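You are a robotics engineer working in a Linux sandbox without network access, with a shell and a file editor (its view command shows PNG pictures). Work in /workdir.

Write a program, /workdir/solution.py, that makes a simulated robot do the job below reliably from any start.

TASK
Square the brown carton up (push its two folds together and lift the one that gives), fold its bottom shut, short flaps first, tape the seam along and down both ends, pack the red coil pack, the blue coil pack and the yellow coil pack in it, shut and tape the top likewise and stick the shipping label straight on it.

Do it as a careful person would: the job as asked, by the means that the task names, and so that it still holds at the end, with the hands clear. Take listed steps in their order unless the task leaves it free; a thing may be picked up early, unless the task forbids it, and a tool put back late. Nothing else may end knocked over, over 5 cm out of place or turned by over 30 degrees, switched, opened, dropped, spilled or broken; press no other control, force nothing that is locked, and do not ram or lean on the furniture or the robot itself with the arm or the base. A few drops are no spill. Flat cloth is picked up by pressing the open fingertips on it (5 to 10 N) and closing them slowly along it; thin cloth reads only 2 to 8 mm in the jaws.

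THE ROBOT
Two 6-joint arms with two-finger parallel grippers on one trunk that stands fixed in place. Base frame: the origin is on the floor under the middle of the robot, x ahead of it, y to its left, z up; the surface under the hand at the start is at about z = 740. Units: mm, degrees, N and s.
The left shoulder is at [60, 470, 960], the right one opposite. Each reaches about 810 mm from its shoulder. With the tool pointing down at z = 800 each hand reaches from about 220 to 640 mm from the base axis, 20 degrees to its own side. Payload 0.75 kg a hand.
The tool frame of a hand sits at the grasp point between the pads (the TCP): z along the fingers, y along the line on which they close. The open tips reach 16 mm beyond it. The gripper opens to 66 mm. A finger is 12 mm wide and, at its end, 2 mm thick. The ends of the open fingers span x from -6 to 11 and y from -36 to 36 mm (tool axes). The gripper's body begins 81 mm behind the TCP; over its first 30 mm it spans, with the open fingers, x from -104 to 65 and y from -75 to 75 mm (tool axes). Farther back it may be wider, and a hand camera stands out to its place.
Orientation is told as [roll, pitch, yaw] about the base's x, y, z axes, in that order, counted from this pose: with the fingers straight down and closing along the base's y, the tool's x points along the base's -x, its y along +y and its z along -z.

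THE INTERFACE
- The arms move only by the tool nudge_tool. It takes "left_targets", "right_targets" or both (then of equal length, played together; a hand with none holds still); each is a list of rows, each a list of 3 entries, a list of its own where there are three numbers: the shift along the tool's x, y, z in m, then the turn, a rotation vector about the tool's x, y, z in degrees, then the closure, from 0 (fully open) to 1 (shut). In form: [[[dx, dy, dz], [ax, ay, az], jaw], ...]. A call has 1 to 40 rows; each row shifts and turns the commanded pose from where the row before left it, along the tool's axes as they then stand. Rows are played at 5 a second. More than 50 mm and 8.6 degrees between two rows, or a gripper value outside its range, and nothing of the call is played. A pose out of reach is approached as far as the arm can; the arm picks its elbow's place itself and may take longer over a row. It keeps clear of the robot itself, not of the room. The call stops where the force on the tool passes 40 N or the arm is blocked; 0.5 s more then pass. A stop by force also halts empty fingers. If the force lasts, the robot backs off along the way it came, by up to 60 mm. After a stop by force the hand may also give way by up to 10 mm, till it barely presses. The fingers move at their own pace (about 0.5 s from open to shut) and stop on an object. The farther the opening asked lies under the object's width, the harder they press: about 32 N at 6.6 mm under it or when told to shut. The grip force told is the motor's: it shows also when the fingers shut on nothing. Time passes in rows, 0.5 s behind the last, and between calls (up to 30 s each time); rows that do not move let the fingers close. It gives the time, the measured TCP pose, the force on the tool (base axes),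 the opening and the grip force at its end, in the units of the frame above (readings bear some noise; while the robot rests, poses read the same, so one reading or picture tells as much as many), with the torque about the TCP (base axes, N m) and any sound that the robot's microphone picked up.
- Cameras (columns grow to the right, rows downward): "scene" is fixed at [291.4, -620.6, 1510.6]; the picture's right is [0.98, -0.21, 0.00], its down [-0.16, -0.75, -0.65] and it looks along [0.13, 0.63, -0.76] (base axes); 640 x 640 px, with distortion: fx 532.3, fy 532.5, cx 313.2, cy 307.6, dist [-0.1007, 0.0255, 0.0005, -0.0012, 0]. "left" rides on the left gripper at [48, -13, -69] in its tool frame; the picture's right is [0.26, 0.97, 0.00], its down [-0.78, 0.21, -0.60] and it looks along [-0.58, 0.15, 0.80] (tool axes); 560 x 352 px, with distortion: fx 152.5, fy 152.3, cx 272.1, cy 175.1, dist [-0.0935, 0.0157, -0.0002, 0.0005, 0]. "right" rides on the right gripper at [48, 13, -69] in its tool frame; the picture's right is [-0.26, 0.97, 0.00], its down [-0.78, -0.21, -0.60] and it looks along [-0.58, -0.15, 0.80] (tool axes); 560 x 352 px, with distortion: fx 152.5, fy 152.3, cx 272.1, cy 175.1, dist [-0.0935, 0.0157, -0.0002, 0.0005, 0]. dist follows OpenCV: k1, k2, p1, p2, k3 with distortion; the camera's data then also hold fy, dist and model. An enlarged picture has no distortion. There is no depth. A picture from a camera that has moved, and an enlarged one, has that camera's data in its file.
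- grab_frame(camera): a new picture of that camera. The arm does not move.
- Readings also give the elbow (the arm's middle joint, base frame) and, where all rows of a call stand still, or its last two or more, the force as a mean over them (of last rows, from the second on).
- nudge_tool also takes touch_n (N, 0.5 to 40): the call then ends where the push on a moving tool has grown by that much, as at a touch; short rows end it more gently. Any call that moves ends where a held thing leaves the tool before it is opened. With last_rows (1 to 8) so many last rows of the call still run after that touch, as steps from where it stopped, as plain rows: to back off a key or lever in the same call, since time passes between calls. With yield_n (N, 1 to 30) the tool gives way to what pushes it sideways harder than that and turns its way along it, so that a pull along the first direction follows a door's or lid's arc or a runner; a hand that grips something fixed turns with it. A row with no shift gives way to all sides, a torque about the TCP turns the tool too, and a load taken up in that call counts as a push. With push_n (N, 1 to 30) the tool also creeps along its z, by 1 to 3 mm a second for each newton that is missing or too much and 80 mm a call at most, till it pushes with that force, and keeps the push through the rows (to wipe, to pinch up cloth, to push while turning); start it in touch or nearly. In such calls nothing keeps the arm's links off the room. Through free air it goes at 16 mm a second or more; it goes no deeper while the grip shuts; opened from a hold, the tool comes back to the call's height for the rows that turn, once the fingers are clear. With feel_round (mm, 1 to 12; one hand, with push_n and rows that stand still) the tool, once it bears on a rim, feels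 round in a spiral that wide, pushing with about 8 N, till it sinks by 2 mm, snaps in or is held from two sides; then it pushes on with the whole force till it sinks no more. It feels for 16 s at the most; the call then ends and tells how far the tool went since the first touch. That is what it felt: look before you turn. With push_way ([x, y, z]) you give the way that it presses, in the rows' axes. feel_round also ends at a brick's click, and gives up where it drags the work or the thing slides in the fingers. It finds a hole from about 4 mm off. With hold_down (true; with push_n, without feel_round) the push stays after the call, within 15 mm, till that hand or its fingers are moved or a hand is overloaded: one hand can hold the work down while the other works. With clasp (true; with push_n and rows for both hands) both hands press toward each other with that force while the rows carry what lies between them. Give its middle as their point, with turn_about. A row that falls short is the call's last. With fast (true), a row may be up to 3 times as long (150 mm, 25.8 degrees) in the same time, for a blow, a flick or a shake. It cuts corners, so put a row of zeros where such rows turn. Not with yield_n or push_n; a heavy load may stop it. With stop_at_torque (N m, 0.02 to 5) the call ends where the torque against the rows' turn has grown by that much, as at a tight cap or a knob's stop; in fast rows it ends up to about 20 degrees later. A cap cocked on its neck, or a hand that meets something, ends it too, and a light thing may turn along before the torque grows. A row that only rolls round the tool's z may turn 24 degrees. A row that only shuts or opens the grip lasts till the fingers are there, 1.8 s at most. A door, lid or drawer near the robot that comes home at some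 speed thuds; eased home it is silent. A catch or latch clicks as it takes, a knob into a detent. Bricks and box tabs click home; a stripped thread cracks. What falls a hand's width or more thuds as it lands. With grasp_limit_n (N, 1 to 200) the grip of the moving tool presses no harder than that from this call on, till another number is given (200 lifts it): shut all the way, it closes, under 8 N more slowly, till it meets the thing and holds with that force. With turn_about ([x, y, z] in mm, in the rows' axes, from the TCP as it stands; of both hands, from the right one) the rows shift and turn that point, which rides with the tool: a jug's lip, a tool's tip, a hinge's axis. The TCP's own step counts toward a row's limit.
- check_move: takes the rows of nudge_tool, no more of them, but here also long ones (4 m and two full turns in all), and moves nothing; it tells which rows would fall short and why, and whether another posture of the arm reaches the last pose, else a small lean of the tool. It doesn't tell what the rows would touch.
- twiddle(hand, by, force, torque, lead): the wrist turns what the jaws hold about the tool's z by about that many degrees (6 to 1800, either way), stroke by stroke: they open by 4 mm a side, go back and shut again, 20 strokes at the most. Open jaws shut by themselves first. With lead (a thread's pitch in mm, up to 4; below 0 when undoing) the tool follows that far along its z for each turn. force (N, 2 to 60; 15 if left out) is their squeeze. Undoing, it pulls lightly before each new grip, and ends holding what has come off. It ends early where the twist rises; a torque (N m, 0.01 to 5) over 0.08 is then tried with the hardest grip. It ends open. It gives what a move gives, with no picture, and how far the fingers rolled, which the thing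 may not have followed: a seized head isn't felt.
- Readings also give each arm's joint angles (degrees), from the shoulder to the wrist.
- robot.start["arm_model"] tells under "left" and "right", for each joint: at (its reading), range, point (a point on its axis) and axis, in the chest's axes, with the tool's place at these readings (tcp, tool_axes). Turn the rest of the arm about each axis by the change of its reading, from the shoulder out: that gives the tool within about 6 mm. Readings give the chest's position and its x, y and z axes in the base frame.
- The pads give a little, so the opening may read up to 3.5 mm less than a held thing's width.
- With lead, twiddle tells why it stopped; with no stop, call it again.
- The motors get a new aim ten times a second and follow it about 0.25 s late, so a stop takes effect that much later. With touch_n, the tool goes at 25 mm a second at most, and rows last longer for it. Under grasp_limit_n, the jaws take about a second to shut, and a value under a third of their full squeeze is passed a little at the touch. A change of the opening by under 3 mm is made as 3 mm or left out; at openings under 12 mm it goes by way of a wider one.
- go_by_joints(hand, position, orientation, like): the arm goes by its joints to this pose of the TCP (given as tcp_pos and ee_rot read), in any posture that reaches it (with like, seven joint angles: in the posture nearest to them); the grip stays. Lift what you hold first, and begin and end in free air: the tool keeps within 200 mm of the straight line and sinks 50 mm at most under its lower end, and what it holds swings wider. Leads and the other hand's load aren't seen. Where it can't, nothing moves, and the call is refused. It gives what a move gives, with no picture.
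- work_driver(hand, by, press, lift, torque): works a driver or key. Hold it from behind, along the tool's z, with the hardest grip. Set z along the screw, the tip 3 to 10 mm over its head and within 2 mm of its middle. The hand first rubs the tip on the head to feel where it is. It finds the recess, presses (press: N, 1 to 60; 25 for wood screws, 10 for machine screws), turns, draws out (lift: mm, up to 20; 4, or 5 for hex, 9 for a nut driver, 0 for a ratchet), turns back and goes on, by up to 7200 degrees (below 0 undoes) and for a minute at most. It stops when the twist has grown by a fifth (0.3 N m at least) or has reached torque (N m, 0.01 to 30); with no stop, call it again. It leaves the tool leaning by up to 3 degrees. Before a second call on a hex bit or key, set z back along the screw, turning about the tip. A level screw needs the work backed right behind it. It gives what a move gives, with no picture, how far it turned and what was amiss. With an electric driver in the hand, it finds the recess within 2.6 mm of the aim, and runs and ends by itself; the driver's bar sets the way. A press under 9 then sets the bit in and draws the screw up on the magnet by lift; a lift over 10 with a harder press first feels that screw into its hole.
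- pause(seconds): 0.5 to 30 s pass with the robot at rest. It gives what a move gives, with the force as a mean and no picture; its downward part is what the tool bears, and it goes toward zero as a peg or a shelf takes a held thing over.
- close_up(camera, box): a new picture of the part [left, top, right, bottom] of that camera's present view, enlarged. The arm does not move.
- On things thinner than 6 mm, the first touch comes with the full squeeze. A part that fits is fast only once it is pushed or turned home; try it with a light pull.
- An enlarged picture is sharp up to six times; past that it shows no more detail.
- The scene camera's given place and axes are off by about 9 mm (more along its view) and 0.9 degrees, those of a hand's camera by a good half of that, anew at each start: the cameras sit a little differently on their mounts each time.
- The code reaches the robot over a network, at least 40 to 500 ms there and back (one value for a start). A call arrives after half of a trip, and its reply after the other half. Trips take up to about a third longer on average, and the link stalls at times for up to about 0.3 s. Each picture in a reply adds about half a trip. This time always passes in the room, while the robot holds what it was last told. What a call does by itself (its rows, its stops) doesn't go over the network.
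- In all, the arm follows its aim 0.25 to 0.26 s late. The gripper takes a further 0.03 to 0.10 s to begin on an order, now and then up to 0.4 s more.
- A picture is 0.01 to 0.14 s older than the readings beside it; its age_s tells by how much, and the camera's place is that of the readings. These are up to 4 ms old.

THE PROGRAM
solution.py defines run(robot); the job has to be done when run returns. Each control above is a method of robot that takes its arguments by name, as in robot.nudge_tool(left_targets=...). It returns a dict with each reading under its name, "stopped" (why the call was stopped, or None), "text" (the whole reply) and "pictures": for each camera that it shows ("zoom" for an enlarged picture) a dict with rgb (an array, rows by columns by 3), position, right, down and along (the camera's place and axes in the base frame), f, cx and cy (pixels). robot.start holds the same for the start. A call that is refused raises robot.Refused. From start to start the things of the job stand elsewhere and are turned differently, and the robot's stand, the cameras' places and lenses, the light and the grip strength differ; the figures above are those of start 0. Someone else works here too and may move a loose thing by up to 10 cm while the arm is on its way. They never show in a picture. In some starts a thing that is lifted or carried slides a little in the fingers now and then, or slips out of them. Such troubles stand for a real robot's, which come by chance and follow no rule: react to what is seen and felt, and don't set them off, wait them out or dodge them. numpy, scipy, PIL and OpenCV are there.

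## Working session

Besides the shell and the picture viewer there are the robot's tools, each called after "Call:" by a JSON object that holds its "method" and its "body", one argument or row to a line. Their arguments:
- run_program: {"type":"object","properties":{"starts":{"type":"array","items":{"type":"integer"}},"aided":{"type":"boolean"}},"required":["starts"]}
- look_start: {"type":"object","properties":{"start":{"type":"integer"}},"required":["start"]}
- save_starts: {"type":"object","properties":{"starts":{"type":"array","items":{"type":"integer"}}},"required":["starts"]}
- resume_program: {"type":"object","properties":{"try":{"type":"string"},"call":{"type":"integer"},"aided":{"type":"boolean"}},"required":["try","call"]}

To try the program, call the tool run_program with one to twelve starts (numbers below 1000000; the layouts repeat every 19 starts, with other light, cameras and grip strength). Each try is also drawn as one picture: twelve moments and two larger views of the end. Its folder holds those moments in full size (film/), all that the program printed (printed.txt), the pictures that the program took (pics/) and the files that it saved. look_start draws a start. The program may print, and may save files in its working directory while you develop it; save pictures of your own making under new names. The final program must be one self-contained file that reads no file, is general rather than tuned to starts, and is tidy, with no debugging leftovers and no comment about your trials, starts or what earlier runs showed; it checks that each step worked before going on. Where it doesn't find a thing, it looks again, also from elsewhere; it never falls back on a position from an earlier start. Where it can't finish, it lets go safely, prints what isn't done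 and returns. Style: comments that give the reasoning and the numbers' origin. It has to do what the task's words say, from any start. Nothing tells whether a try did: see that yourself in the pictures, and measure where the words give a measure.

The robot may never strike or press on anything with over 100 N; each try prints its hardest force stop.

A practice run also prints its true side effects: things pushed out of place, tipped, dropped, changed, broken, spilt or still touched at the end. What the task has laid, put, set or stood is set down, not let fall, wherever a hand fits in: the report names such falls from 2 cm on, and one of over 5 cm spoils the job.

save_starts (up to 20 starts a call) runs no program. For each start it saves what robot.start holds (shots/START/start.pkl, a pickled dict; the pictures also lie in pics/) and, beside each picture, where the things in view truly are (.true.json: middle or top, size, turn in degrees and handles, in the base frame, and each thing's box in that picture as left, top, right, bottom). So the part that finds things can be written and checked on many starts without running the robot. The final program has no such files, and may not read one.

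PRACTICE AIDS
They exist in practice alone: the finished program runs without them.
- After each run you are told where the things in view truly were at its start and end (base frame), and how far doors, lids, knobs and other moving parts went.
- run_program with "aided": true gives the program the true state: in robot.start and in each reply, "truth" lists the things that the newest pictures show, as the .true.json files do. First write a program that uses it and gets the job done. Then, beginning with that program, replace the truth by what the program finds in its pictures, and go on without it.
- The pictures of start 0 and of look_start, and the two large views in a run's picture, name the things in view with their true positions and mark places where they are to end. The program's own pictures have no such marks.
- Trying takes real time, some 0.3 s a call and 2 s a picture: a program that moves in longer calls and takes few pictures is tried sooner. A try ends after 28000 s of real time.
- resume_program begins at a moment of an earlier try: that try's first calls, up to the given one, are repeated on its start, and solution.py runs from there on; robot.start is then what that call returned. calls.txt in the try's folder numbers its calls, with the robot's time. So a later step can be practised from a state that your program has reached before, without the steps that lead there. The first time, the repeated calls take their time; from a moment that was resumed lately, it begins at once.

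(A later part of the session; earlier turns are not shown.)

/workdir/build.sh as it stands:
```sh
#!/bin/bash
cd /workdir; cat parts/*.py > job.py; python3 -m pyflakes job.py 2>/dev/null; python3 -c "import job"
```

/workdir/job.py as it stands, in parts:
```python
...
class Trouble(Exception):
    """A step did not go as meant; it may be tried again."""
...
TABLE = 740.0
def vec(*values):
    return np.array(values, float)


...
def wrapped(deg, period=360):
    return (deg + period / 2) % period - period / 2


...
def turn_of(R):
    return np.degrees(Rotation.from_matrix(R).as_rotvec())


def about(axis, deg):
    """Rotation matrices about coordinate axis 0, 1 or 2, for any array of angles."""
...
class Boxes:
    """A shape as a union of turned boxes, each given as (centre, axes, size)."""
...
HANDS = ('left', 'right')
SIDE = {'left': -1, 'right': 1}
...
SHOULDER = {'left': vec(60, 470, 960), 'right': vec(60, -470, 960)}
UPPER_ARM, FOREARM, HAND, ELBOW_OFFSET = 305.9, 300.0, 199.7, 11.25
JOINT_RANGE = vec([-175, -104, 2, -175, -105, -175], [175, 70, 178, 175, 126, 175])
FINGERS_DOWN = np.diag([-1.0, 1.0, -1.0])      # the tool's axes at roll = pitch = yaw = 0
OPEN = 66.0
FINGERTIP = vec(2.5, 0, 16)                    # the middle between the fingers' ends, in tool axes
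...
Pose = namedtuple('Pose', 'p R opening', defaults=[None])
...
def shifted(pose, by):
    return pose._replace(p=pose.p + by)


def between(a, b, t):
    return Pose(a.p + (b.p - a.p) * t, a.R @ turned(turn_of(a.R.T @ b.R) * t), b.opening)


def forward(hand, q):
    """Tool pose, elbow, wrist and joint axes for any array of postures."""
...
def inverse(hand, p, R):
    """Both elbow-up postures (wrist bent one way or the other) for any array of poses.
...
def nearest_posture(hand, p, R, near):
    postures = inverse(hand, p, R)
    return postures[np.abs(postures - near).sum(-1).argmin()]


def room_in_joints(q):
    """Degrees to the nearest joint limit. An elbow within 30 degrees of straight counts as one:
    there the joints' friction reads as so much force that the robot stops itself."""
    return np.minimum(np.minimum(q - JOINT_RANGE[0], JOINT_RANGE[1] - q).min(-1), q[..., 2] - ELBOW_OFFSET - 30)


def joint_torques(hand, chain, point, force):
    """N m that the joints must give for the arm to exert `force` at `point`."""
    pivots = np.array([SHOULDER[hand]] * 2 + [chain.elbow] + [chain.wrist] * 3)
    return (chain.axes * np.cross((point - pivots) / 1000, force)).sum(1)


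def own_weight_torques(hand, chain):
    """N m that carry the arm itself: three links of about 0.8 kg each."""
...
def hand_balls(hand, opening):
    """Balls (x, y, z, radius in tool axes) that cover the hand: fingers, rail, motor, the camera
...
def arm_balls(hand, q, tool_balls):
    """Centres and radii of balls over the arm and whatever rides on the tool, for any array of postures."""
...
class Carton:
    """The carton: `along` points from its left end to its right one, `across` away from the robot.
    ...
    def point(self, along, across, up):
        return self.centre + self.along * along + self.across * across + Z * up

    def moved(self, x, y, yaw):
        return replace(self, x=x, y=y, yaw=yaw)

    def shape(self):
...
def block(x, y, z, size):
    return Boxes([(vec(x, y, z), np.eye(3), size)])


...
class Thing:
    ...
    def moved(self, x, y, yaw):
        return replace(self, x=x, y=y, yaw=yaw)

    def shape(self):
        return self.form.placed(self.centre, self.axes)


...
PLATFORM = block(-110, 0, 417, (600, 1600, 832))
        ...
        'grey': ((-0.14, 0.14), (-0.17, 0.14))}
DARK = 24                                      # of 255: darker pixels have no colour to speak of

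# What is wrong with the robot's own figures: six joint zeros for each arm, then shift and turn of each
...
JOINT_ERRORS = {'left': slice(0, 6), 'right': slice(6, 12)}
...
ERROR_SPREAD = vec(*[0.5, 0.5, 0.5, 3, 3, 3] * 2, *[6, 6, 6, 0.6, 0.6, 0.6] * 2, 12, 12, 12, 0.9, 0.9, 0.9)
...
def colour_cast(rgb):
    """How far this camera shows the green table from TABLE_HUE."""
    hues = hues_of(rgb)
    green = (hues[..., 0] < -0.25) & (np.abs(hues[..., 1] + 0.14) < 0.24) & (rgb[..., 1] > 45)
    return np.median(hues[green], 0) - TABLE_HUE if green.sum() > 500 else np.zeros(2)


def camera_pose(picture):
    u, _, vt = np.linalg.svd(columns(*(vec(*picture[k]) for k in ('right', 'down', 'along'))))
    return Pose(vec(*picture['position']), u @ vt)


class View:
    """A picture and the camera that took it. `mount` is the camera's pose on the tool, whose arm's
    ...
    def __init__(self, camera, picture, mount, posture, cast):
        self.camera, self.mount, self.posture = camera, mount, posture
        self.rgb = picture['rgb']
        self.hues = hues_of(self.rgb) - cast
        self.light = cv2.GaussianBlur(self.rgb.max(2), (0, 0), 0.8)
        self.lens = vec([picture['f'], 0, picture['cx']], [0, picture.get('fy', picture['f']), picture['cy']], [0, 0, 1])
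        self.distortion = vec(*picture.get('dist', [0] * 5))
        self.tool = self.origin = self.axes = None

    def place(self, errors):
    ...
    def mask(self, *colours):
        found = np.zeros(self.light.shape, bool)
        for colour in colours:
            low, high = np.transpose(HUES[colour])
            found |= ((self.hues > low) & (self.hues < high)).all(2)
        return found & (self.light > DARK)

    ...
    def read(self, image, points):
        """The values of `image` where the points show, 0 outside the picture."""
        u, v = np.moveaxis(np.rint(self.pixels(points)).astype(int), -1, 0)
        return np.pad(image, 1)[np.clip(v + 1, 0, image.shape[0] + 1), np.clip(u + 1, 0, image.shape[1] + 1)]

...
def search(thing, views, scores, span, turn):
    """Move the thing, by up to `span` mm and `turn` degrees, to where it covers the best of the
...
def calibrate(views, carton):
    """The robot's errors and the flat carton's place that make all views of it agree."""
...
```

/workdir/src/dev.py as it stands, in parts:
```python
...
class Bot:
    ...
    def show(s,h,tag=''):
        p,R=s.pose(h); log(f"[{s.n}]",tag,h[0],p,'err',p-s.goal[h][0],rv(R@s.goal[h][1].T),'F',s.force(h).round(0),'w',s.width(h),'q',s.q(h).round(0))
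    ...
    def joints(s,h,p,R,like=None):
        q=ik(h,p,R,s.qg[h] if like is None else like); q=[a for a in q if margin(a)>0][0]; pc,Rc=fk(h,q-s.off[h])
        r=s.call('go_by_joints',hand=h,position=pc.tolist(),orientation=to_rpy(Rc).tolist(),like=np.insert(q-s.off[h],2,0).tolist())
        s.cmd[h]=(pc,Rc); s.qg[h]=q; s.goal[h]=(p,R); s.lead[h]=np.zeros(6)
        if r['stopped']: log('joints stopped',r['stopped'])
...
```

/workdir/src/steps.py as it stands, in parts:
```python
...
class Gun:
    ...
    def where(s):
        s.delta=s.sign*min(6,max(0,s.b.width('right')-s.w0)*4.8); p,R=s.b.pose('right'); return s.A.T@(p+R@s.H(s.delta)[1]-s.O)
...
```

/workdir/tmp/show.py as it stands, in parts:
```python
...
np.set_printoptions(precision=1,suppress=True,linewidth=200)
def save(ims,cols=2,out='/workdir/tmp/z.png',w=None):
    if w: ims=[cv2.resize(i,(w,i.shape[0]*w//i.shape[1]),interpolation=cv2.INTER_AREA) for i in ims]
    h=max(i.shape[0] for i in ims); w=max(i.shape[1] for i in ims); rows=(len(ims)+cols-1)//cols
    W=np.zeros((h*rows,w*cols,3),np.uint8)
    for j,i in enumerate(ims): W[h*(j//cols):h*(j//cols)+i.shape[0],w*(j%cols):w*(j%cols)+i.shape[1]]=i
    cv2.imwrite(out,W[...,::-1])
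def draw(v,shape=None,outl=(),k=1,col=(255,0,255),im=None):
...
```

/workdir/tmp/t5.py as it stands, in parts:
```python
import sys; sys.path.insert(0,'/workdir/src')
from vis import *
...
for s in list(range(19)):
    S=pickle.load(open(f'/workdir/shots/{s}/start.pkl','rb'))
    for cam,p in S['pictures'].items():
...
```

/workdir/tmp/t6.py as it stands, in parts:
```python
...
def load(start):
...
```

```bash
cd /workdir/parts && python3 - <<'E'
s=open('40_seeing.py').read()
s=s.replace("""DARK = 24                                      # of 255: darker pixels have no colour to speak of
""","""# The black robot takes on the hue of what is near it, but is less than half as bright as the table.
DARK = 0.42
""")
s=s.replace("""        self.light = cv2.GaussianBlur(self.rgb.max(2), (0, 0), 0.8)
""","""        self.lit = np.ones(self.rgb.shape[:2], bool)
        light = cv2.GaussianBlur(self.rgb.max(2), (0, 0), 0.8)
        table = light[self.mask('table')]
        self.lit = light > DARK * (np.median(table) if len(table) > 500 else 90)
""")
s=s.replace("found = np.zeros(self.light.shape, bool)","found = np.zeros_like(self.lit)").replace("return found & (self.light > DARK)","return found & self.lit")
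open('40_seeing.py','w').write(s)
E
cat > 50_room.py <<'E'
# ----------------------------------------------------------------------------- keeping clear

CELL = 10
GRID = np.stack(np.meshgrid(np.arange(120, 1000, CELL), np.arange(-1000, 800, CELL), [TABLE], indexing='ij'), -1)[:, :, 0]
CLUTTER_TOP = TABLE + 160                      # heaps of cloth stand up to 145 high
CLEARANCE = 25                                 # kept on free moves: several times the arm's lag and sag


def on_grid(values, points):
    cells = np.moveaxis((points[..., :2] - GRID[0, 0, :2]) / CELL, -1, 0)
    return ndimage.map_coordinates(values, cells, order=1, mode='nearest')


def signed_distance(region):
    """Distance from a region of the grid, below 0 within it."""
    if not region.any():
        return np.full(region.shape, 1e3)
    outside, inside = ndimage.distance_transform_edt(~region), ndimage.distance_transform_edt(region)
    return np.where(region, 0.5 - inside, outside - 0.5) * CELL


class Room:
    """What the arms must not meet: the table, the robot, the things of the job by name, and clutter,
    which is whatever else hides the table. Until the table is mapped, all of it counts as cluttered."""

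    def __init__(self, scene_camera):
        self.fixed = PLATFORM + block(*scene_camera, (160, 160, 160))
        for shoulder in SHOULDER.values():
            self.fixed += block(*shoulder - Z * 60, (190, 190, 240))
        self.things = {}
        self.from_clutter = np.full(GRID.shape[:2], -1e3)
        self.from_table = np.full(GRID.shape[:2], -1e3)

    def map_table(self, views):
        green = np.any([view.read(ndimage.binary_erosion(view.mask('table')), GRID) for view in views], 0)
        green = ndimage.binary_opening(green)
        table = cv2.fillConvexPoly(np.zeros(green.shape, np.uint8), cv2.convexHull(cv2.findNonZero(np.uint8(green))), 1) > 0
        # Known things hide a little more than they stand on, and slivers along the edge are no clutter.
        known = sum(self.things.values(), Boxes()).distance(GRID) < 35
        self.from_clutter = signed_distance(ndimage.binary_opening(table & ~green & ~known, iterations=2))
        self.from_table = signed_distance(table)

    def above_table(self, points, but=()):
        """Distance of points from all that stands on or by the table, but the named things."""
        shapes = sum((shape for name, shape in self.things.items() if name not in but), self.fixed)
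        aside, above = on_grid(self.from_clutter, points), points[..., 2] - CLUTTER_TOP
        clutter = np.hypot(np.maximum(aside, 0), np.maximum(above, 0)) + np.minimum(np.maximum(aside, above), 0)
        return np.minimum(shapes.distance(points), clutter)

    def distance(self, points, but=()):
        return np.minimum(self.above_table(points, but), points[..., 2] - TABLE)


def find_route(hand, start, goal, tool_balls, distance):
    """Postures that lead from start to goal, joined by straight moves of the joints, clear of
    everything by CLEARANCE; near the two ends only by as much as those allow.

    Shortest paths are tried through a net of postures above and between the ends, and only the
    links on such a path are checked.
    """
    ends = np.stack([start, goal])
    end_points, radii = arm_balls(hand, ends, tool_balls)
    end_room = distance(end_points) - radii

    def clear(postures):
        points = arm_balls(hand, postures, tool_balls)[0]
        allowed = (end_room[:, None] - 3 + 0.15 * np.linalg.norm(points - end_points[:, None], axis=-1)).min(0)
        return (distance(points) - radii >= np.minimum(allowed, CLEARANCE)).all(1) & (points[..., 2].max(1) < 1420)

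    raised = [nearest_posture(hand, p + Z * up - R[:, 2] * back, R, q) for q in ends for p, R in [forward(hand, q)[:2]]
              for up, back in ((50, 0), (110, 0), (180, 0), (20, 50), (80, 60))]
    rng = np.random.default_rng(0)
    for scatter in (1, 1.6, 2.4):
        blends = start + rng.random((200, 1)) * (goal - start)
        nodes = np.vstack([raised, blends + rng.normal(vec(0, -8, -5, 0, 0, 0), vec(10, 12, 12, 15, 15, 15) * scatter, (200, 6))])
        nodes = np.vstack([ends, nodes[clear(nodes) & (room_in_joints(nodes) > 3) & (np.abs(nodes[:, 4]) > 22)]])
        costs = np.linalg.norm((nodes[:, None] - nodes) * vec(1, 1, 1, 0.6, 0.6, 0.4), axis=-1) + 8
        checked = set()
        for _ in range(400):
            before = dijkstra(costs, indices=0, return_predecessors=True)[1]
            path = [1]
            while path[-1] > 0:
                path.append(before[path[-1]])
            if path[-1] < 0:
                break
            for a, b in zip(path, path[1:]):
                if (a, b) not in checked and not clear(np.linspace(nodes[a], nodes[b], int(costs[a, b] / 2))).all():
                    costs[a, b] = costs[b, a] = 0
                    break
                checked.add((a, b))
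            else:
                return nodes[path[::-1]]
    raise Trouble(f'no clear way for the {hand} arm')


def room_along(hand, p, R):
    """For runs of poses (along the last axis but the vector's), each of the two postures and the
    degrees it has to spare: from the joints' limits, and from a straight wrist, which cannot be steered."""
    postures = inverse(hand, p, R)
    room = np.minimum(room_in_joints(postures), np.abs(postures[..., 4]) - 5).min(-1)
    jumps = np.abs(np.diff(postures, axis=-2)).max((-1, -2), initial=0)
    return postures, np.where(jumps < 130, room, -90)


E
cat > 60_motion.py <<'E'
# ------------------------------------------------------------------------------------ moving

# The joints are springs with friction, so each aim is led by what the joint will lag: its load over its
# stiffness (N m per radian), and its friction (degrees) in the way it last moved. The robot carries
# only 71 % of its own weight by itself, and the shoulder's friction grows with its load.
STIFFNESS = vec(200, 80, 155, 46, 107, 22)
FRICTION = vec(0.13, 0.3, 0.45, 0.2, 0.25, 0.2)
FRICTION_BY_LOAD = vec(0, 0.12, 0, 0, 0, 0)
UNCARRIED = 0.29
ROW_SHIFT, ROW_TURN, ROWS = 48, 8.4, 40        # just under what a row and a call of nudge_tool may hold
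NO_FORCE = (np.zeros(3), FINGERTIP)


class Stopped(Trouble):
    """The robot ended a move early."""


class Arm:
    """One arm's aim. Postures and poses are true ones: `zeros` is added to what the joints read.

    `load` is the (weight, centre in tool axes) of what it carries, `cargo` that thing's balls, and
    `push` the (force, point in tool axes) with which it is to press on the work.
    """

    def __init__(self, hand, reply):
        self.hand = hand
        self.zeros = np.zeros(6)
        self.aim = np.delete(reply[f'{hand}_joint angles'], 2)
        self.lead = np.zeros(6)
        self.opening = OPEN
        self.load, self.cargo = (0, FINGERTIP), np.zeros((0, 4))
        self.push, self.pushing = NO_FORCE, np.zeros(3)
        self.take(reply)
        self.command = None

    def take(self, reply):
        R = Rotation.from_euler('xyz', reply[f'{self.hand}_ee_rot'], degrees=True).as_matrix() @ FINGERS_DOWN
        self.read = Pose(vec(*reply[f'{self.hand}_tcp_pos']), R)
        self.width = reply[f'{self.hand}_gripper_width']
        self.joints = nearest_posture(self.hand, *self.read[:2], np.delete(reply[f'{self.hand}_joint angles'], 2))

    @property
    def goal(self):
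        return Pose(*forward(self.hand, self.aim)[:2], self.opening)

    @property
    def pose(self):
        return Pose(*forward(self.hand, self.joints + self.zeros)[:2], self.width)

    def balls(self, opening=None):
        return np.vstack([hand_balls(self.hand, self.width if opening is None else opening), self.cargo])

    def aim_at(self, posture):
        """Take a new aim; returns the pose to tell the robot so that the arm gets there."""
        self.lead = np.clip(self.lead + (posture - self.aim) / 0.25, -1, 1)
        self.aim = posture
        chain = forward(self.hand, posture)
        own = own_weight_torques(self.hand, chain)
        extra = (joint_torques(self.hand, chain, chain.p + chain.R @ self.load[1], Z * self.load[0])
                 + joint_torques(self.hand, chain, chain.p + chain.R @ self.push[1], self.pushing))
        lag = self.lead * (FRICTION + FRICTION_BY_LOAD * np.abs(own + extra)) + np.degrees((UNCARRIED * own + extra) / STIFFNESS)
        return Pose(*forward(self.hand, posture - self.zeros + lag)[:2], self.opening)


class Body:
    """The robot: its two arms, its cameras and its ears."""

    def __init__(self, robot):
        self.robot = robot
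        pictures = robot.start['pictures']
        self.arms = {hand: Arm(hand, robot.start) for hand in HANDS}
        self.left, self.right = self.arms.values()
        self.errors = np.zeros(len(ERROR_SPREAD))
        self.casts = {camera: colour_cast(picture['rgb']) for camera, picture in pictures.items()}
        self.mounts = {}
        for hand, arm in self.arms.items():
            camera = camera_pose(pictures[hand])
            self.mounts[hand] = Pose(arm.read.R.T @ (camera.p - arm.read.p), arm.read.R.T @ camera.R)
        self.room = Room(pictures['scene']['position'])
        self.heard = []

    def adopt(self, errors):
        self.errors = errors
        for hand, arm in self.arms.items():
            arm.aim = arm.aim + errors[JOINT_ERRORS[hand]] - arm.zeros
            arm.zeros = errors[JOINT_ERRORS[hand]]

    def view(self, camera, picture):
        mount, posture = camera_pose(picture), None
        if camera in HANDS:
            pose, mount = mount, self.mounts[camera]
            R = pose.R @ mount.R.T
            posture = nearest_posture(camera, pose.p - R @ mount.p, R, self.arms[camera].joints)
        return View(camera, picture, mount, posture, self.casts[camera]).place(self.errors)

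    def look(self, camera):
        return self.view(camera, self.robot.grab_frame(camera=camera)['pictures'][camera])

    def call(self, control, moving=(), **arguments):
        try:
            reply = getattr(self.robot, control)(**arguments)
        except self.robot.Refused as refusal:
            reply = {'stopped': f'refused: {refusal}'}
        else:
            for arm in self.arms.values():
                arm.take(reply)
            self.heard += [sound.strip() for line in reply['text'].splitlines() if line.startswith('heard:')
                           for sound in line[6:].split(',')]
        if reply['stopped'] or 'out of reach' in reply['text']:
            for arm in moving:
                # After a stop by force the robot commands the pose it reads; otherwise it has to be set anew.
                arm.command = arm.read if 'now the measured one' in reply.get('text', '') else None
                arm.aim, arm.lead = arm.joints + arm.zeros, np.zeros(6)
                arm.push, arm.pushing = NO_FORCE, np.zeros(3)
            raise Stopped(reply['stopped'] or 'a pose was out of reach')

    def pause(self, seconds):
        self.call('pause', seconds=seconds)

    def swing(self, arm, posture):
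        """Go by the joints. This alone passes a straight wrist, and it makes the commanded pose known."""
        told = arm.aim_at(posture)
        self.call('go_by_joints', [arm], hand=arm.hand, position=told.p.tolist(),
                  orientation=Rotation.from_matrix(told.R @ FINGERS_DOWN).as_euler('xyz', degrees=True).tolist(),
                  like=np.insert(posture - arm.zeros, 2, 0).tolist())
        arm.command = told

    def play(self, tracks):
        """Take the arms through equally long lists of (posture, opening), a row or more for each."""
        for arm in tracks:
            if arm.command is None:
                self.swing(arm, arm.aim)
        rows = {arm: [] for arm in tracks}
        count = len(next(iter(tracks.values())))
        for i, entries in enumerate(zip(*tracks.values())):
            told = {}
            for arm, (posture, arm.opening) in zip(tracks, entries):
                # A change of push is spread over the first five rows.
                arm.pushing = arm.pushing + (arm.push[0] - arm.pushing) / max(min(count, 5) - i, 1)
                told[arm] = arm.aim_at(posture)
            parts = max(rows_between(arm.command, pose, ROW_SHIFT, ROW_TURN) for arm, pose in told.items())
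            for arm, pose in told.items():
                steps = [between(arm.command, pose, t) for t in np.linspace(0, 1, parts + 1)]
                rows[arm] += [[(a.R.T @ (b.p - a.p) / 1000).tolist(), turn_of(a.R.T @ b.R).tolist(), 1 - arm.opening / OPEN]
                              for a, b in zip(steps, steps[1:])]
                arm.command = pose
        for first in range(0, len(rows[arm]), ROWS):
            self.call('nudge_tool', tracks, **{f'{arm.hand}_targets': rows[arm][first:first + ROWS] for arm in tracks})

    def move(self, paths, step=25, turn=5.5, settle=0):
        """Straight moves of one or both hands through lists of poses, by `step` mm and `turn` degrees a row."""
        arms = [self.arms[hand] for hand in paths]
        tracks = {arm: [(arm.aim, arm.opening)] for arm in arms}
        previous = [arm.goal for arm in arms]
        for poses in zip(*paths.values()):
            parts = max(rows_between(a, b, step, turn) for a, b in zip(previous, poses))
            for track, arm, a, b in zip(tracks.values(), arms, previous, poses):
                opening = track[-1][1] if b.opening is None else float(b.opening)
                for t in np.linspace(0, 1, parts + 1)[1:]:
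                    posture = nearest_posture(arm.hand, *between(a, b, t)[:2], track[-1][0])
                    if np.abs(posture - track[-1][0]).max() > 70 or posture[2] < ELBOW_OFFSET + 8 \
                            or (np.clip(posture, *JOINT_RANGE) != posture).any():
                        raise Trouble(f'the {arm.hand} arm cannot follow its path')
                    track.append((posture, opening))
            previous = poses
        self.play({arm: track[1:] + track[-1:] * settle for arm, track in tracks.items()})

    def go(self, hand, *poses, **pace):
        self.move({hand: poses}, **pace)

    def shift(self, hand, by, **pace):
        self.go(hand, shifted(self.arms[hand].goal, by), **pace)

    def grip(self, hand, opening):
        """Open or shut the fingers; with their delay they need four rows. Returns the width they reach."""
        self.go(hand, self.arms[hand].goal._replace(opening=opening), settle=3)
        return self.arms[hand].width

    def distance_for(self, hand, but=()):
        """Distance from the room and from the other arm, as a function of points."""
        other = self.right if hand == 'left' else self.left
        centres, radii = arm_balls(other.hand, other.aim, other.balls())

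        def distance(points):
            apart = np.sqrt(np.maximum((points ** 2).sum(-1)[..., None] - 2 * points @ centres.T + (centres ** 2).sum(1), 0))
            return np.minimum(self.room.distance(points, but), (apart - radii).min(-1))
        return distance

    def travel(self, hand, posture, opening=None):
        """A free move, round whatever is in the way. The fingers take their opening on the way."""
        arm = self.arms[hand]
        opening = arm.opening if opening is None else float(opening)
        route = find_route(hand, arm.aim, posture, arm.balls(max(opening, arm.width)), self.distance_for(hand))
        track = []
        for a, b in zip(route, route[1:]):
            postures = np.linspace(a, b, int(np.abs((b - a) * vec(1.3, 1.3, 1.3, 1, 1, 1)).sum() / 11) + 2)
            if a[4] * b[4] < 0:
                enter, leave = np.clip((np.sign(a[4]) * vec(20, -20) - a[4]) / (b[4] - a[4]), 0, 1)
                track += [(q, opening) for q in np.linspace(a, a + (b - a) * enter, int(len(postures) * enter) + 2)]
                self.play({arm: track})
                self.swing(arm, a + (b - a) * leave)
                track, postures = [], np.linspace(arm.aim, b, int(len(postures) * (1 - leave)) + 2)
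            track += [(q, opening) for q in postures[1:]]
        self.play({arm: track + track[-1:]})

    def approach(self, hand, poses):
        """Travel to the first of the poses, in the posture that suits all of them."""
        postures, room = room_along(hand, *stacked(poses))
        best = np.argmax(np.minimum(room, 15) - np.abs(postures[:, 0] - self.arms[hand].aim).sum(1) / 60)
        if room[best] < -20:
            raise Trouble(f'the {hand} arm does not reach the work')
        self.travel(hand, postures[best, 0], poses[0].opening)

    def viewpoints(self, hand, target, distance, slants):
        """Postures, clear of everything, from which the hand's camera sees the target past the fingers,
        that is along the tool's z; `slants` are degrees from straight down. Also the cameras' bearings."""
        grid = vec(*itertools.product(range(0, 360, 20), slants, range(0, 360, 30)))
        R = about(2, grid[:, 0]) @ about(1, grid[:, 1]) @ about(2, grid[:, 2]) @ FINGERS_DOWN
        postures = inverse(hand, target - R[..., 2] * distance - R @ self.mounts[hand].p, R).reshape(-1, 6)
        bearings = np.tile(grid[:, 0], 2)
        usable = (room_in_joints(postures) > 8) & (np.abs(postures[:, 4]) > 25)
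        postures, bearings = postures[usable], bearings[usable]
        points, radii = arm_balls(hand, postures, self.arms[hand].balls(OPEN))
        clear = (self.distance_for(hand)(points) - radii).min(1) > CLEARANCE + 5
        return postures[clear], bearings[clear]

    def look_at(self, hand, target, distance, slants, side=None):
        """A picture of the target from the handiest viewpoint, if may be from the bearing `side`."""
        postures, bearings = self.viewpoints(hand, target, distance, slants)
        if not len(postures):
            raise Trouble(f'the {hand} camera has no place to look from')
        effort = np.abs(postures - self.arms[hand].aim).sum(1) / 10
        if side is not None:
            effort += np.abs(wrapped(bearings - side))
        self.travel(hand, postures[effort.argmin()])
        return self.look(hand)


def rows_between(a, b, step, turn):
    return max(1, math.ceil(max(np.linalg.norm(b.p - a.p) / step, np.linalg.norm(turn_of(a.R.T @ b.R)) / turn) - 1e-6))


def stacked(poses):
    return np.array([pose.p for pose in poses]), np.array([pose.R for pose in poses])


E
cat > 80_job.py <<'E'
# ----------------------------------------------------------------------------------- the job

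def card_score(view):
    """For `search`: card speaks for the carton, bare table twice as much against it."""
    return view.mask('card') - 2.0 * view.mask('table')


class Job:
    def __init__(self, robot):
        self.body = Body(robot)
        self.room = self.body.room
        self.carton = None

    def calibration_views(self, hand, target):
        """Seven pictures of the target from postures that differ as much as they can."""
        body = self.body
        postures = body.viewpoints(hand, target, 310, (10, 25, 40))[0]
        postures = postures[(postures[:, 4] > 0) & (np.abs(postures[:, [3, 5]]).max(1) < 125)]
        if len(postures) < 7:
            raise Trouble(f'the {hand} camera cannot get round the carton')
        chosen = [body.arms[hand].aim]
        for _ in range(7):
            gaps = np.linalg.norm((postures[:, None] - chosen) * vec(2, 2, 2, 1, 1.5, 0.7), axis=2)
            chosen.append(postures[gaps.min(1).argmax()])
        views, waiting = [], chosen[1:]
        while waiting:
            waiting.sort(key=lambda q: np.abs(q - body.arms[hand].aim).sum())
            body.travel(hand, waiting.pop(0))
            views.append(body.look(hand))
        return views

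    def stand_back(self, hand):
        """Raise a hand on its own side, looking down on that side of the table."""
        self.body.approach(hand, [Pose(vec(400, -330 * SIDE[hand], 1060), FINGERS_DOWN)])

    def survey(self):
        body = self.body
        views = [body.view(camera, picture) for camera, picture in body.robot.start['pictures'].items()]
        carton, score = search(Carton(420, -170, -90, wall=2), views, [card_score(v) for v in views], 220, 50)
        views = []
        self.stand_back('right')
        for hand in HANDS:
            views += self.calibration_views(hand, carton.centre)
            self.stand_back(hand)
            views.append(body.look(hand))
        views.append(body.look('scene'))
        errors, self.carton, agreement = calibrate(views, carton)
        body.adopt(errors)
        return views, score, agreement
E
cd /workdir && ./build.sh && cat > src/rig.py <<'E'
"""dev rig around job.py: logging, truth, checkpoints, dry runs"""
import sys,os,pickle,time,traceback,json,glob; sys.path.insert(0,'/workdir'); sys.path.insert(0,'/workdir/tmp')
import job
from job import *
from show import save,draw,classes
_log=None
def log(*a):
    global _log
    if _log is None: _log=open('log.txt','a')
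    print(*a,file=_log,flush=True)
class Spy:
    def __init__(s,robot,n=0):
        s.r=robot; s.n=n; s.T={}; s.start=robot.start; s.Refused=robot.Refused; s.note(robot.start); s.dry=hasattr(robot,'dry')
    def note(s,r):
        s.last=r; s.seen=[]
        for t in r.get('truth') or []: s.T[t['name']]=t; s.seen.append(t['name'])
    def __getattr__(s,name):
        def f(**k):
            s.n+=1; r=getattr(s.r,name)(**k); s.note(r)
            if r.get('stopped') or 'out of reach' in r['text']: log(f'[{s.n}] !!',[l[:230] for l in r['text'].split('\n') if l.startswith('stopped') or 'out of reach' in l])
            odd=[w for l in r['text'].split('\n') if l.startswith('heard:') for w in l[6:].split(',') if w.strip()!='rip']
            if odd: log(f'[{s.n}] heard',odd)
            return r
        return f
class Dry:
    dry=True
    class Refused(Exception): pass
    def __init__(s,start): s.start=start; s.r={k:v for k,v in start.items() if k!='pictures'}; s.r['text']=''; s.rows=0
    def fill(s):
        for h,a in s.body.arms.items():
            c=forward(h,a.aim-a.zeros); s.r[h+'_tcp_pos']=c.p; s.r[h+'_ee_rot']=Rotation.from_matrix(c.R@FINGERS_DOWN).as_euler('xyz',degrees=True); s.r[h+'_joint angles']=np.insert(a.aim-a.zeros,2,0); s.r[h+'_gripper_width']=a.opening
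        return dict(s.r)
    def nudge_tool(s,**k):
        for v in k.values():
            if isinstance(v,list):
                assert 0<len(v)<=40
                for d,a,j in v: assert np.linalg.norm(d)<=.05 and np.linalg.norm(a)<=8.6 and 0<=j<=1
                n=len(v)
        s.rows+=n; return s.fill()
    def go_by_joints(s,**k): return s.fill()
    def pause(s,**k): return s.fill()
    def grab_frame(s,camera):
        p=dict(s.start['pictures'][camera])
        if camera in HANDS:
            a=s.body.arms[camera]; m=s.body.mounts[camera]; R=a.read.R@m.R; p.update(position=a.read.p+a.read.R@m.p,right=R[:,0],down=R[:,1],along=R[:,2])
        return {'pictures':{camera:p},'text':'','stopped':None}
def begin(robot,state=None):
    if state is None: J=Job(Spy(robot))
    else:
        J,n,T=pickle.load(open(state,'rb')); J.body.robot=Spy(robot,n); J.body.robot.T={**T,**J.body.robot.T}
    if hasattr(robot,'dry'): robot.body=J.body
    return J
def checkpoint(J,name):
    s=J.body.robot; J.body.robot=None; pickle.dump((J,s.n,s.T),open(f'state_{name}.pkl','wb')); J.body.robot=s; log('## checkpoint',name,'call',s.n,'t',s.last.get('time'))
def pack_views(views): return [(v.camera,cv2.imencode('.png',v.rgb)[1],v.mount,v.posture,v.lens,v.distortion) for v in views]
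def unpack_views(P,casts,errors):
    return [View(c,dict(rgb=cv2.imdecode(im,1),f=K[0,0],fy=K[1,1],cx=K[0,2],cy=K[1,2],dist=d),m,q,casts[c]).place(errors) for c,im,m,q,K,d in P]
def err(a): return a.pose.p+a.pose.R@FINGERTIP-a.goal.p-a.goal.R@FINGERTIP
E
cat > dry.py <<'E'
import sys,os,pickle,runpy,time; sys.path.insert(0,'/workdir/src'); os.chdir('/workdir/tmp')
if os.path.exists('log.txt'): os.remove('log.txt')
import rig
for s in sys.argv[1:] or ['5']:
    R=rig.Dry(pickle.load(open(f'/workdir/shots/{s}/start.pkl','rb'))); t=time.time()
    try: runpy.run_path('/workdir/solution.py')['run'](R); print(s,'dry ok, rows',R.rows,'cpu',round(time.time()-t,1))
    except Exception as e:
        import traceback; print(s,[l.strip()[15:] for l in traceback.format_exc().split('\n') if 'workdir' in l][1:],repr(e))
E
cat > solution.py <<'E'
import sys; sys.path.insert(0,'/workdir/src')
from rig import *
def run(robot):
    J=begin(robot); b=J.body; look=b.look; E=[]
    def spy(c):
        if c in HANDS: a=b.arms[c]; E.append((c,a.aim,a.joints+a.zeros-a.aim,a.lead,err(a)))
        return look(c)
    b.look=spy; views,score,ag=J.survey(); del b.look
    c=J.carton; T=b.robot.T; log('score',round(score,1),'O',c.centre-75*c.along,round(c.yaw,1),T.get('brown carton',{}).get('centre'),'agree',vec(*ag).astype(int)); log(b.errors)
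    log('tip err rms',np.sqrt(np.mean([e[4]**2 for e in E],0)),'mean',np.mean([e[4] for e in E],0))
    pickle.dump(dict(views=pack_views(views),casts=b.casts,errors=b.errors,carton=c,T=T,E=E),open('survey.pkl','wb')); checkpoint(J,'survey')
E
python3 dry.py 5 14 0 8
```

```text
5 ["path('/workdir/solution.py')['run'](R); print(s,'dry ok, rows',R.rows,'cpu',round(time.time()-t,1))", 'solution.py", line 8, in run', 'job.py", line 942, in survey', 'job.py", line 919, in calibration_views'] Trouble('the left camera cannot get round the carton')
14 ["path('/workdir/solution.py')['run'](R); print(s,'dry ok, rows',R.rows,'cpu',round(time.time()-t,1))", 'solution.py", line 8, in run', 'job.py", line 942, in survey', 'job.py", line 919, in calibration_views'] Trouble('the left camera cannot get round the carton')
0 dry ok, rows 295 cpu 2.0
8 dry ok, rows 292 cpu 2.1
```

```bash
cd /workdir && python3 - <<'E'
s=open('parts/80_job.py').read()
s=s.replace("body.viewpoints(hand, target, 310, (10, 25, 40))[0]","body.viewpoints(hand, target, 340, (10, 20, 30, 40))[0]")
s=s.replace("self.calibration_views(hand, carton.centre)","self.calibration_views(hand, carton.point(60 * SIDE[hand], 0, 0))")
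s=s.replace("        if len(postures) < 7:","        print(hand,len(postures),target)\n        if len(postures) < 7:")
open('parts/80_job.py','w').write(s)
E
./build.sh; python3 dry.py 5 14 2 6 12; sed -i '/print(hand,len(postures),target)/d' parts/80_job.py; ./build.sh
```

```text
left 24 [ 426.5 -177.1  746.6]
right 354 [ 443.2 -295.9  746.6]
5 dry ok, rows 342 cpu 2.0
left 19 [ 471.6 -177.7  746.6]
right 350 [ 447.4 -295.3  746.6]
14 dry ok, rows 373 cpu 1.9
left 34 [ 416.6 -162.5  746.6]
right 363 [ 429.  -281.8  746.6]
2 dry ok, rows 335 cpu 2.1
left 72 [406.4 -96.3 746.6]
right 301 [ 439.3 -211.7  746.6]
6 dry ok, rows 379 cpu 2.0
left 60 [ 394.3 -130.2  746.6]
right 389 [ 375.7 -248.8  746.6]
12 dry ok, rows 357 cpu 2.2
```

```bash
cd /workdir && sed -i 's/carton.point(60 \* SIDE\[hand\], 0, 0)/carton.point(-120 if hand == '"'left'"' else 40, 0, 0)/' parts/80_job.py && ./build.sh && python3 dry.py 5 14
```

```text
5 dry ok, rows 365 cpu 2.0
14 dry ok, rows 363 cpu 2.1
```

Call:
{"method": "run_program", "body": {
  "starts": [5,14],
  "aided": true
}}

```text
start 5: the program ran to its end; ended at 89 s after 36 calls; force stops 0; side effects: none; picture: runs/068_start5/film.png
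truly, at the start (base frame, mm): brown carton middle [412.0, -144.0, 742.0], turned -83.0 degrees; red coil pack middle [423.0, 302.0, 766.0], turned -88.0 degrees; brown carton inside top [368.0, -150.0, 819.0], turned -83.0 degrees; blue coil pack middle [425.0, 214.0, 766.0], turned -90.0 degrees; yellow coil pack middle [426.0, 126.0, 766.0], turned -87.0 degrees; shipping label middle [619.0, -307.0, 815.0], turned -84.0 degrees; grey pack tray middle [425.0, 214.0, 747.0], turned -89.0 degrees; brown carton front bottom flap middle [324.0, -156.0, 742.0], turned to 0.0 degrees (shut 90.0, open 0.0); brown carton left bottom flap middle [324.0, -121.0, 749.0], turned to 0.0 degrees (shut 90.0, open 0.0); brown carton left wall middle [408.0, -110.0, 749.0], turned to 2.0 degrees (shut 90.0, open 0.0); brown carton back bottom flap middle [344.0, -305.0, 751.0], turned to 0.2 degrees (shut 90.0, open 0.0); brown carton back wall middle [432.0, -293.0, 751.0], turned to 178.0 degrees (shut 90.0, open 0.0); blue work shirt middle [625.0, 288.0, 784.0], its own corners (two of the hem, then the upper outer ends) [[533.0, 280.0, 743.0], [636.0, 306.0, 742.0], [545.0, 164.0, 752.0], [558.0, 347.0, 741.0]], the middle of its top edge [734.0, 257.0, 745.0], 12% lying open; brown carton right wall middle [436.0, -328.0, 744.0], turned to 2.0 degrees (shut 90.0, open 0.0); brown carton left top flap middle [492.0, -99.0, 749.0], turned to 0.0 degrees (shut 90.0, open 0.0); brown carton front top flap middle [501.0, -133.0, 742.0], turned to 0.0 degrees (shut 90.0, open 0.0)
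truly, at the end (base frame, mm): brown carton middle [412.0, -144.0, 742.0], turned -83.0 degrees; red coil pack middle [423.0, 302.0, 766.0], turned -88.0 degrees; brown carton inside top [368.0, -150.0, 819.0], turned -83.0 degrees; blue coil pack middle [425.0, 214.0, 766.0], turned -90.0 degrees; yellow coil pack middle [426.0, 126.0, 766.0], turned -87.0 degrees; shipping label middle [619.0, -307.0, 815.0], turned -84.0 degrees; brown carton back wall middle [432.0, -293.0, 751.0], turned to 178.0 degrees (shut 90.0, open 0.0); brown carton back bottom flap middle [344.0, -305.0, 751.0], turned to 0.2 degrees (shut 90.0, open 0.0); brown carton right wall middle [436.0, -328.0, 744.0], turned to 2.0 degrees (shut 90.0, open 0.0); brown carton back top flap middle [520.0, -282.0, 751.0], turned to 0.0 degrees (shut 90.0, open 0.0); brown carton right top flap middle [520.0, -317.0, 744.0], turned to -0.0 degrees (shut 90.0, open 0.0); grey pack tray middle [425.0, 214.0, 747.0], turned -89.0 degrees; blue work shirt middle [625.0, 288.0, 784.0], its own corners (two of the hem, then the upper outer ends) [[533.0, 280.0, 743.0], [636.0, 306.0, 742.0], [545.0, 164.0, 752.0], [558.0, 347.0, 741.0]], the middle of its top edge [734.0, 257.0, 745.0], 12% lying open; brown carton front bottom flap middle [324.0, -156.0, 742.0], turned to 0.0 degrees (shut 90.0, open 0.0); label feeder middle [644.0, -305.0, 777.0], turned -84.0 degrees; brown carton left wall middle [408.0, -110.0, 749.0], turned to 2.0 degrees (shut 90.0, open 0.0)
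truly, parts that move: brown carton front bottom flap turns from 90 (shut) to 0 (open) degrees: 0 at the start, 0 to 0 on the way, 0 at the end; brown carton left bottom flap turns from 90 (shut) to 0 (open) degrees: 0 at the start, 0 to 0 on the way, 0 at the end; brown carton left wall turns from 90 (shut) to 0 (open) degrees: 2 at the start, 2 to 2 on the way, 2 at the end; brown carton back bottom flap turns from 90 (shut) to 0 (open) degrees: 0.2 at the start, 0.2 to 0.2 on the way, 0.2 at the end; brown carton back wall turns from 90 (shut) to 0 (open) degrees: 178 at the start, 178 to 178 on the way, 178 at the end; brown carton right wall turns from 90 (shut) to 0 (open) degrees: 2 at the start, 2 to 2 on the way, 2 at the end; brown carton left top flap turns from 90 (shut) to 0 (open) degrees: 0 at the start, 0 to 0 on the way, 0 at the end; brown carton front top flap turns from 90 (shut) to 0 (open) degrees: 0 at the start, 0 to 0 on the way, 0 at the end

start 14: the program ran to its end; ended at 89 s after 36 calls; force stops 0; side effects: none; picture: runs/068_start14/film.png
truly, at the start (base frame, mm): brown carton middle [472.0, -173.0, 742.0], turned -104.0 degrees; red coil pack middle [475.0, 210.0, 766.0], turned -95.0 degrees; brown carton inside top [429.0, -163.0, 818.0], turned -104.0 degrees; blue coil pack middle [465.0, 123.0, 766.0], turned -97.0 degrees; yellow coil pack middle [455.0, 35.0, 766.0], turned -94.0 degrees; shipping label middle [683.0, -325.0, 815.0], turned -75.0 degrees; brown carton back bottom flap middle [351.0, -298.0, 751.0], turned to 0.0 degrees (shut 90.0, open 0.0); brown carton front bottom flap middle [386.0, -152.0, 742.0], turned to 0.0 degrees (shut 90.0, open 0.0); brown carton left bottom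 flap middle [398.0, -119.0, 748.0], turned to 0.0 degrees (shut 90.0, open 0.0); brown carton back wall middle [437.0, -319.0, 751.0], turned to 178.0 degrees (shut 90.0, open 0.0); brown carton left wall middle [481.0, -139.0, 748.0], turned to 2.0 degrees (shut 90.0, open 0.0); grey pack tray middle [465.0, 123.0, 747.0], turned -96.0 degrees; brown carton back top flap middle [523.0, -340.0, 751.0], turned to 0.0 degrees (shut 90.0, open 0.0); brown carton front top flap middle [559.0, -194.0, 742.0], turned to 0.0 degrees (shut 90.0, open 0.0); brown carton left top flap middle [563.0, -159.0, 748.0], turned to 0.0 degrees (shut 90.0, open 0.0); label feeder middle [708.0, -318.0, 777.0], turned -75.0 degrees
truly, at the end (base frame, mm): brown carton middle [472.0, -173.0, 742.0], turned -104.0 degrees; red coil pack middle [475.0, 210.0, 766.0], turned -95.0 degrees; brown carton inside top [429.0, -163.0, 818.0], turned -104.0 degrees; blue coil pack middle [465.0, 123.0, 766.0], turned -97.0 degrees; yellow coil pack middle [455.0, 35.0, 766.0], turned -94.0 degrees; shipping label middle [683.0, -325.0, 815.0], turned -75.0 degrees; brown carton back wall middle [437.0, -319.0, 751.0], turned to 178.0 degrees (shut 90.0, open 0.0); brown carton back bottom flap middle [351.0, -298.0, 751.0], turned to 0.0 degrees (shut 90.0, open 0.0); brown carton back top flap middle [523.0, -340.0, 751.0], turned to 0.0 degrees (shut 90.0, open 0.0); brown carton front bottom flap middle [386.0, -152.0, 742.0], turned to 0.0 degrees (shut 90.0, open 0.0); brown carton left wall middle [481.0, -139.0, 748.0], turned to 2.0 degrees (shut 90.0, open 0.0); brown carton left bottom flap middle [398.0, -119.0, 748.0], turned to 0.0 degrees (shut 90.0, open 0.0); brown carton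 front top flap middle [559.0, -194.0, 742.0], turned to 0.0 degrees (shut 90.0, open 0.0); grey pack tray middle [465.0, 123.0, 747.0], turned -96.0 degrees; brown carton left top flap middle [563.0, -159.0, 748.0], turned to 0.0 degrees (shut 90.0, open 0.0); blue work shirt middle [675.0, 238.0, 784.0], its own corners (two of the hem, then the upper outer ends) [[583.0, 230.0, 743.0], [686.0, 256.0, 742.0], [595.0, 114.0, 752.0], [608.0, 297.0, 741.0]], the middle of its top edge [784.0, 207.0, 745.0], 12% lying open
truly, parts that move: brown carton back bottom flap turns from 90 (shut) to 0 (open) degrees: 0 at the start, 0 to 0 on the way, 0 at the end; brown carton front bottom flap turns from 90 (shut) to 0 (open) degrees: 0 at the start, 0 to 0 on the way, 0 at the end; brown carton left bottom flap turns from 90 (shut) to 0 (open) degrees: 0 at the start, 0 to 0 on the way, 0 at the end; brown carton back wall turns from 90 (shut) to 0 (open) degrees: 178 at the start, 178 to 178 on the way, 178 at the end; brown carton left wall turns from 90 (shut) to 0 (open) degrees: 2 at the start, 2 to 2 on the way, 2 at the end; brown carton back top flap turns from 90 (shut) to 0 (open) degrees: 0 at the start, 0 to 0 on the way, 0 at the end; brown carton front top flap turns from 90 (shut) to 0 (open) degrees: 0 at the start, 0 to 0 on the way, 0 at the end; brown carton left top flap turns from 90 (shut) to 0 (open) degrees: 0 at the start, 0 to 0 on the way, 0 at the end
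```

```bash
cd /workdir; cat runs/068_*/log.txt; python3 - <<'E'
import sys; sys.path.insert(0,'src')
from rig import *
np.set_printoptions(precision=2)
E=[]
for s in (5,14):
    D=pickle.load(open(f'runs/068_start{s}/survey.pkl','rb')); E+=D['E']
e=np.array([a[2] for a in E]); l=np.array([a[3] for a in E]); g=np.array([own_weight_torques(a[0],forward(a[0],a[1])) for a in E])
for j in range(6):
    A=np.c_[l[:,j],g[:,j],l[:,j]*abs(g[:,j]),np.ones(len(e))]; c=np.linalg.lstsq(A,e[:,j],rcond=1e-3)[0]; print(j,'rms',e[:,j].std().round(2),c,'->',(e[:,j]-A@c).std().round(2))
print(np.c_[l[:,1],g[:,1],e[:,1]].T)
V=unpack_views(D['views'],D['casts'],D['errors'])
save([draw(v,D['carton'].shape()) for v in V[:16]],4,w=340)
E
```

```text
score 2.4 O [ 467.2 -182.9  746.6] -104.5 [472.0, -173.0, 742.0] agree [152 204 164 227 176 133 112 131 172 139 135 141 155 154 174 214 154]
[ 0.5 -0.5  0.4  1.  -0.8 -3.6  0.   0.3 -0.  -3.8  2.6  1.1  0.3  1.6  0.7 -0.1 -0.5  0.2 -2.1 -2.5  4.5  0.1 -0.1  0.1 10.6 -2.2  6.8  0.  -0.1 -0.1]
tip err rms [1.  0.9 2.3] mean [ 0.3 -0.4  0.6]
## checkpoint survey call 36 t None
score 2.4 O [ 416.1 -144.4  746.6] -83.0 [412.0, -144.0, 742.0] agree [145 141 146 181 133 149 212 177 142 170 147 183 195 150 163 211 128]
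[ 0.4 -0.  -0.1 -1.7  0.1  1.2 -1.  -0.1  0.1  1.9 -0.9 -5.4 -8.3  1.3  6.6 -0.3 -0.9  0.  -7.7  2.6  5.3 -0.1 -0.4 -0.2 -6.6 -7.7  7.8  0.4  0.3  0.1]
tip err rms [0.7 0.5 1.4] mean [0.  0.3 0.3]
## checkpoint survey call 36 t None
0 rms 0.13 [-0.02  0.    0.   -0.05] -> 0.13
1 rms 0.26 [-0.18  0.07  0.03  0.41] -> 0.17
2 rms 0.3 [-0.53  0.31  0.16  1.13] -> 0.28
3 rms 0.21 [ 0.13 -0.58 -0.04  0.01] -> 0.14
4 rms 0.26 [-0.2  -0.51  1.14 -0.07] -> 0.22
5 rms 0.21 [ 0.06  4.49  2.6  -0.12] -> 0.19
[[ 1.   -1.    1.    1.    1.   -1.    1.   -1.    1.   -1.    1.    1.    1.    1.   -1.    1.    1.    1.    1.   -1.   -1.   -1.    1.   -1.   -1.    0.42  1.    1.   -1.   -1.    1.    1.  ]
 [-8.37 -6.59 -7.02 -7.94 -8.54 -6.64 -8.15 -5.02 -8.21 -2.56 -1.75 -3.83 -8.28 -7.98 -1.11 -5.02 -7.44 -7.74 -8.79 -8.51 -8.56 -7.49 -8.39 -5.02 -2.8  -1.92 -7.77 -8.18 -5.09 -1.33 -3.92 -5.02]
 [-0.21 -0.17 -0.03 -0.13 -0.53  0.03 -0.15 -0.06 -0.04  0.25  0.23  0.09 -0.46 -0.16  0.79  0.05 -0.1   0.12  0.05 -0.04 -0.45 -0.38  0.12  0.4   0.25  0.05 -0.19 -0.18  0.16  0.16 -0.01  0.01]]
```

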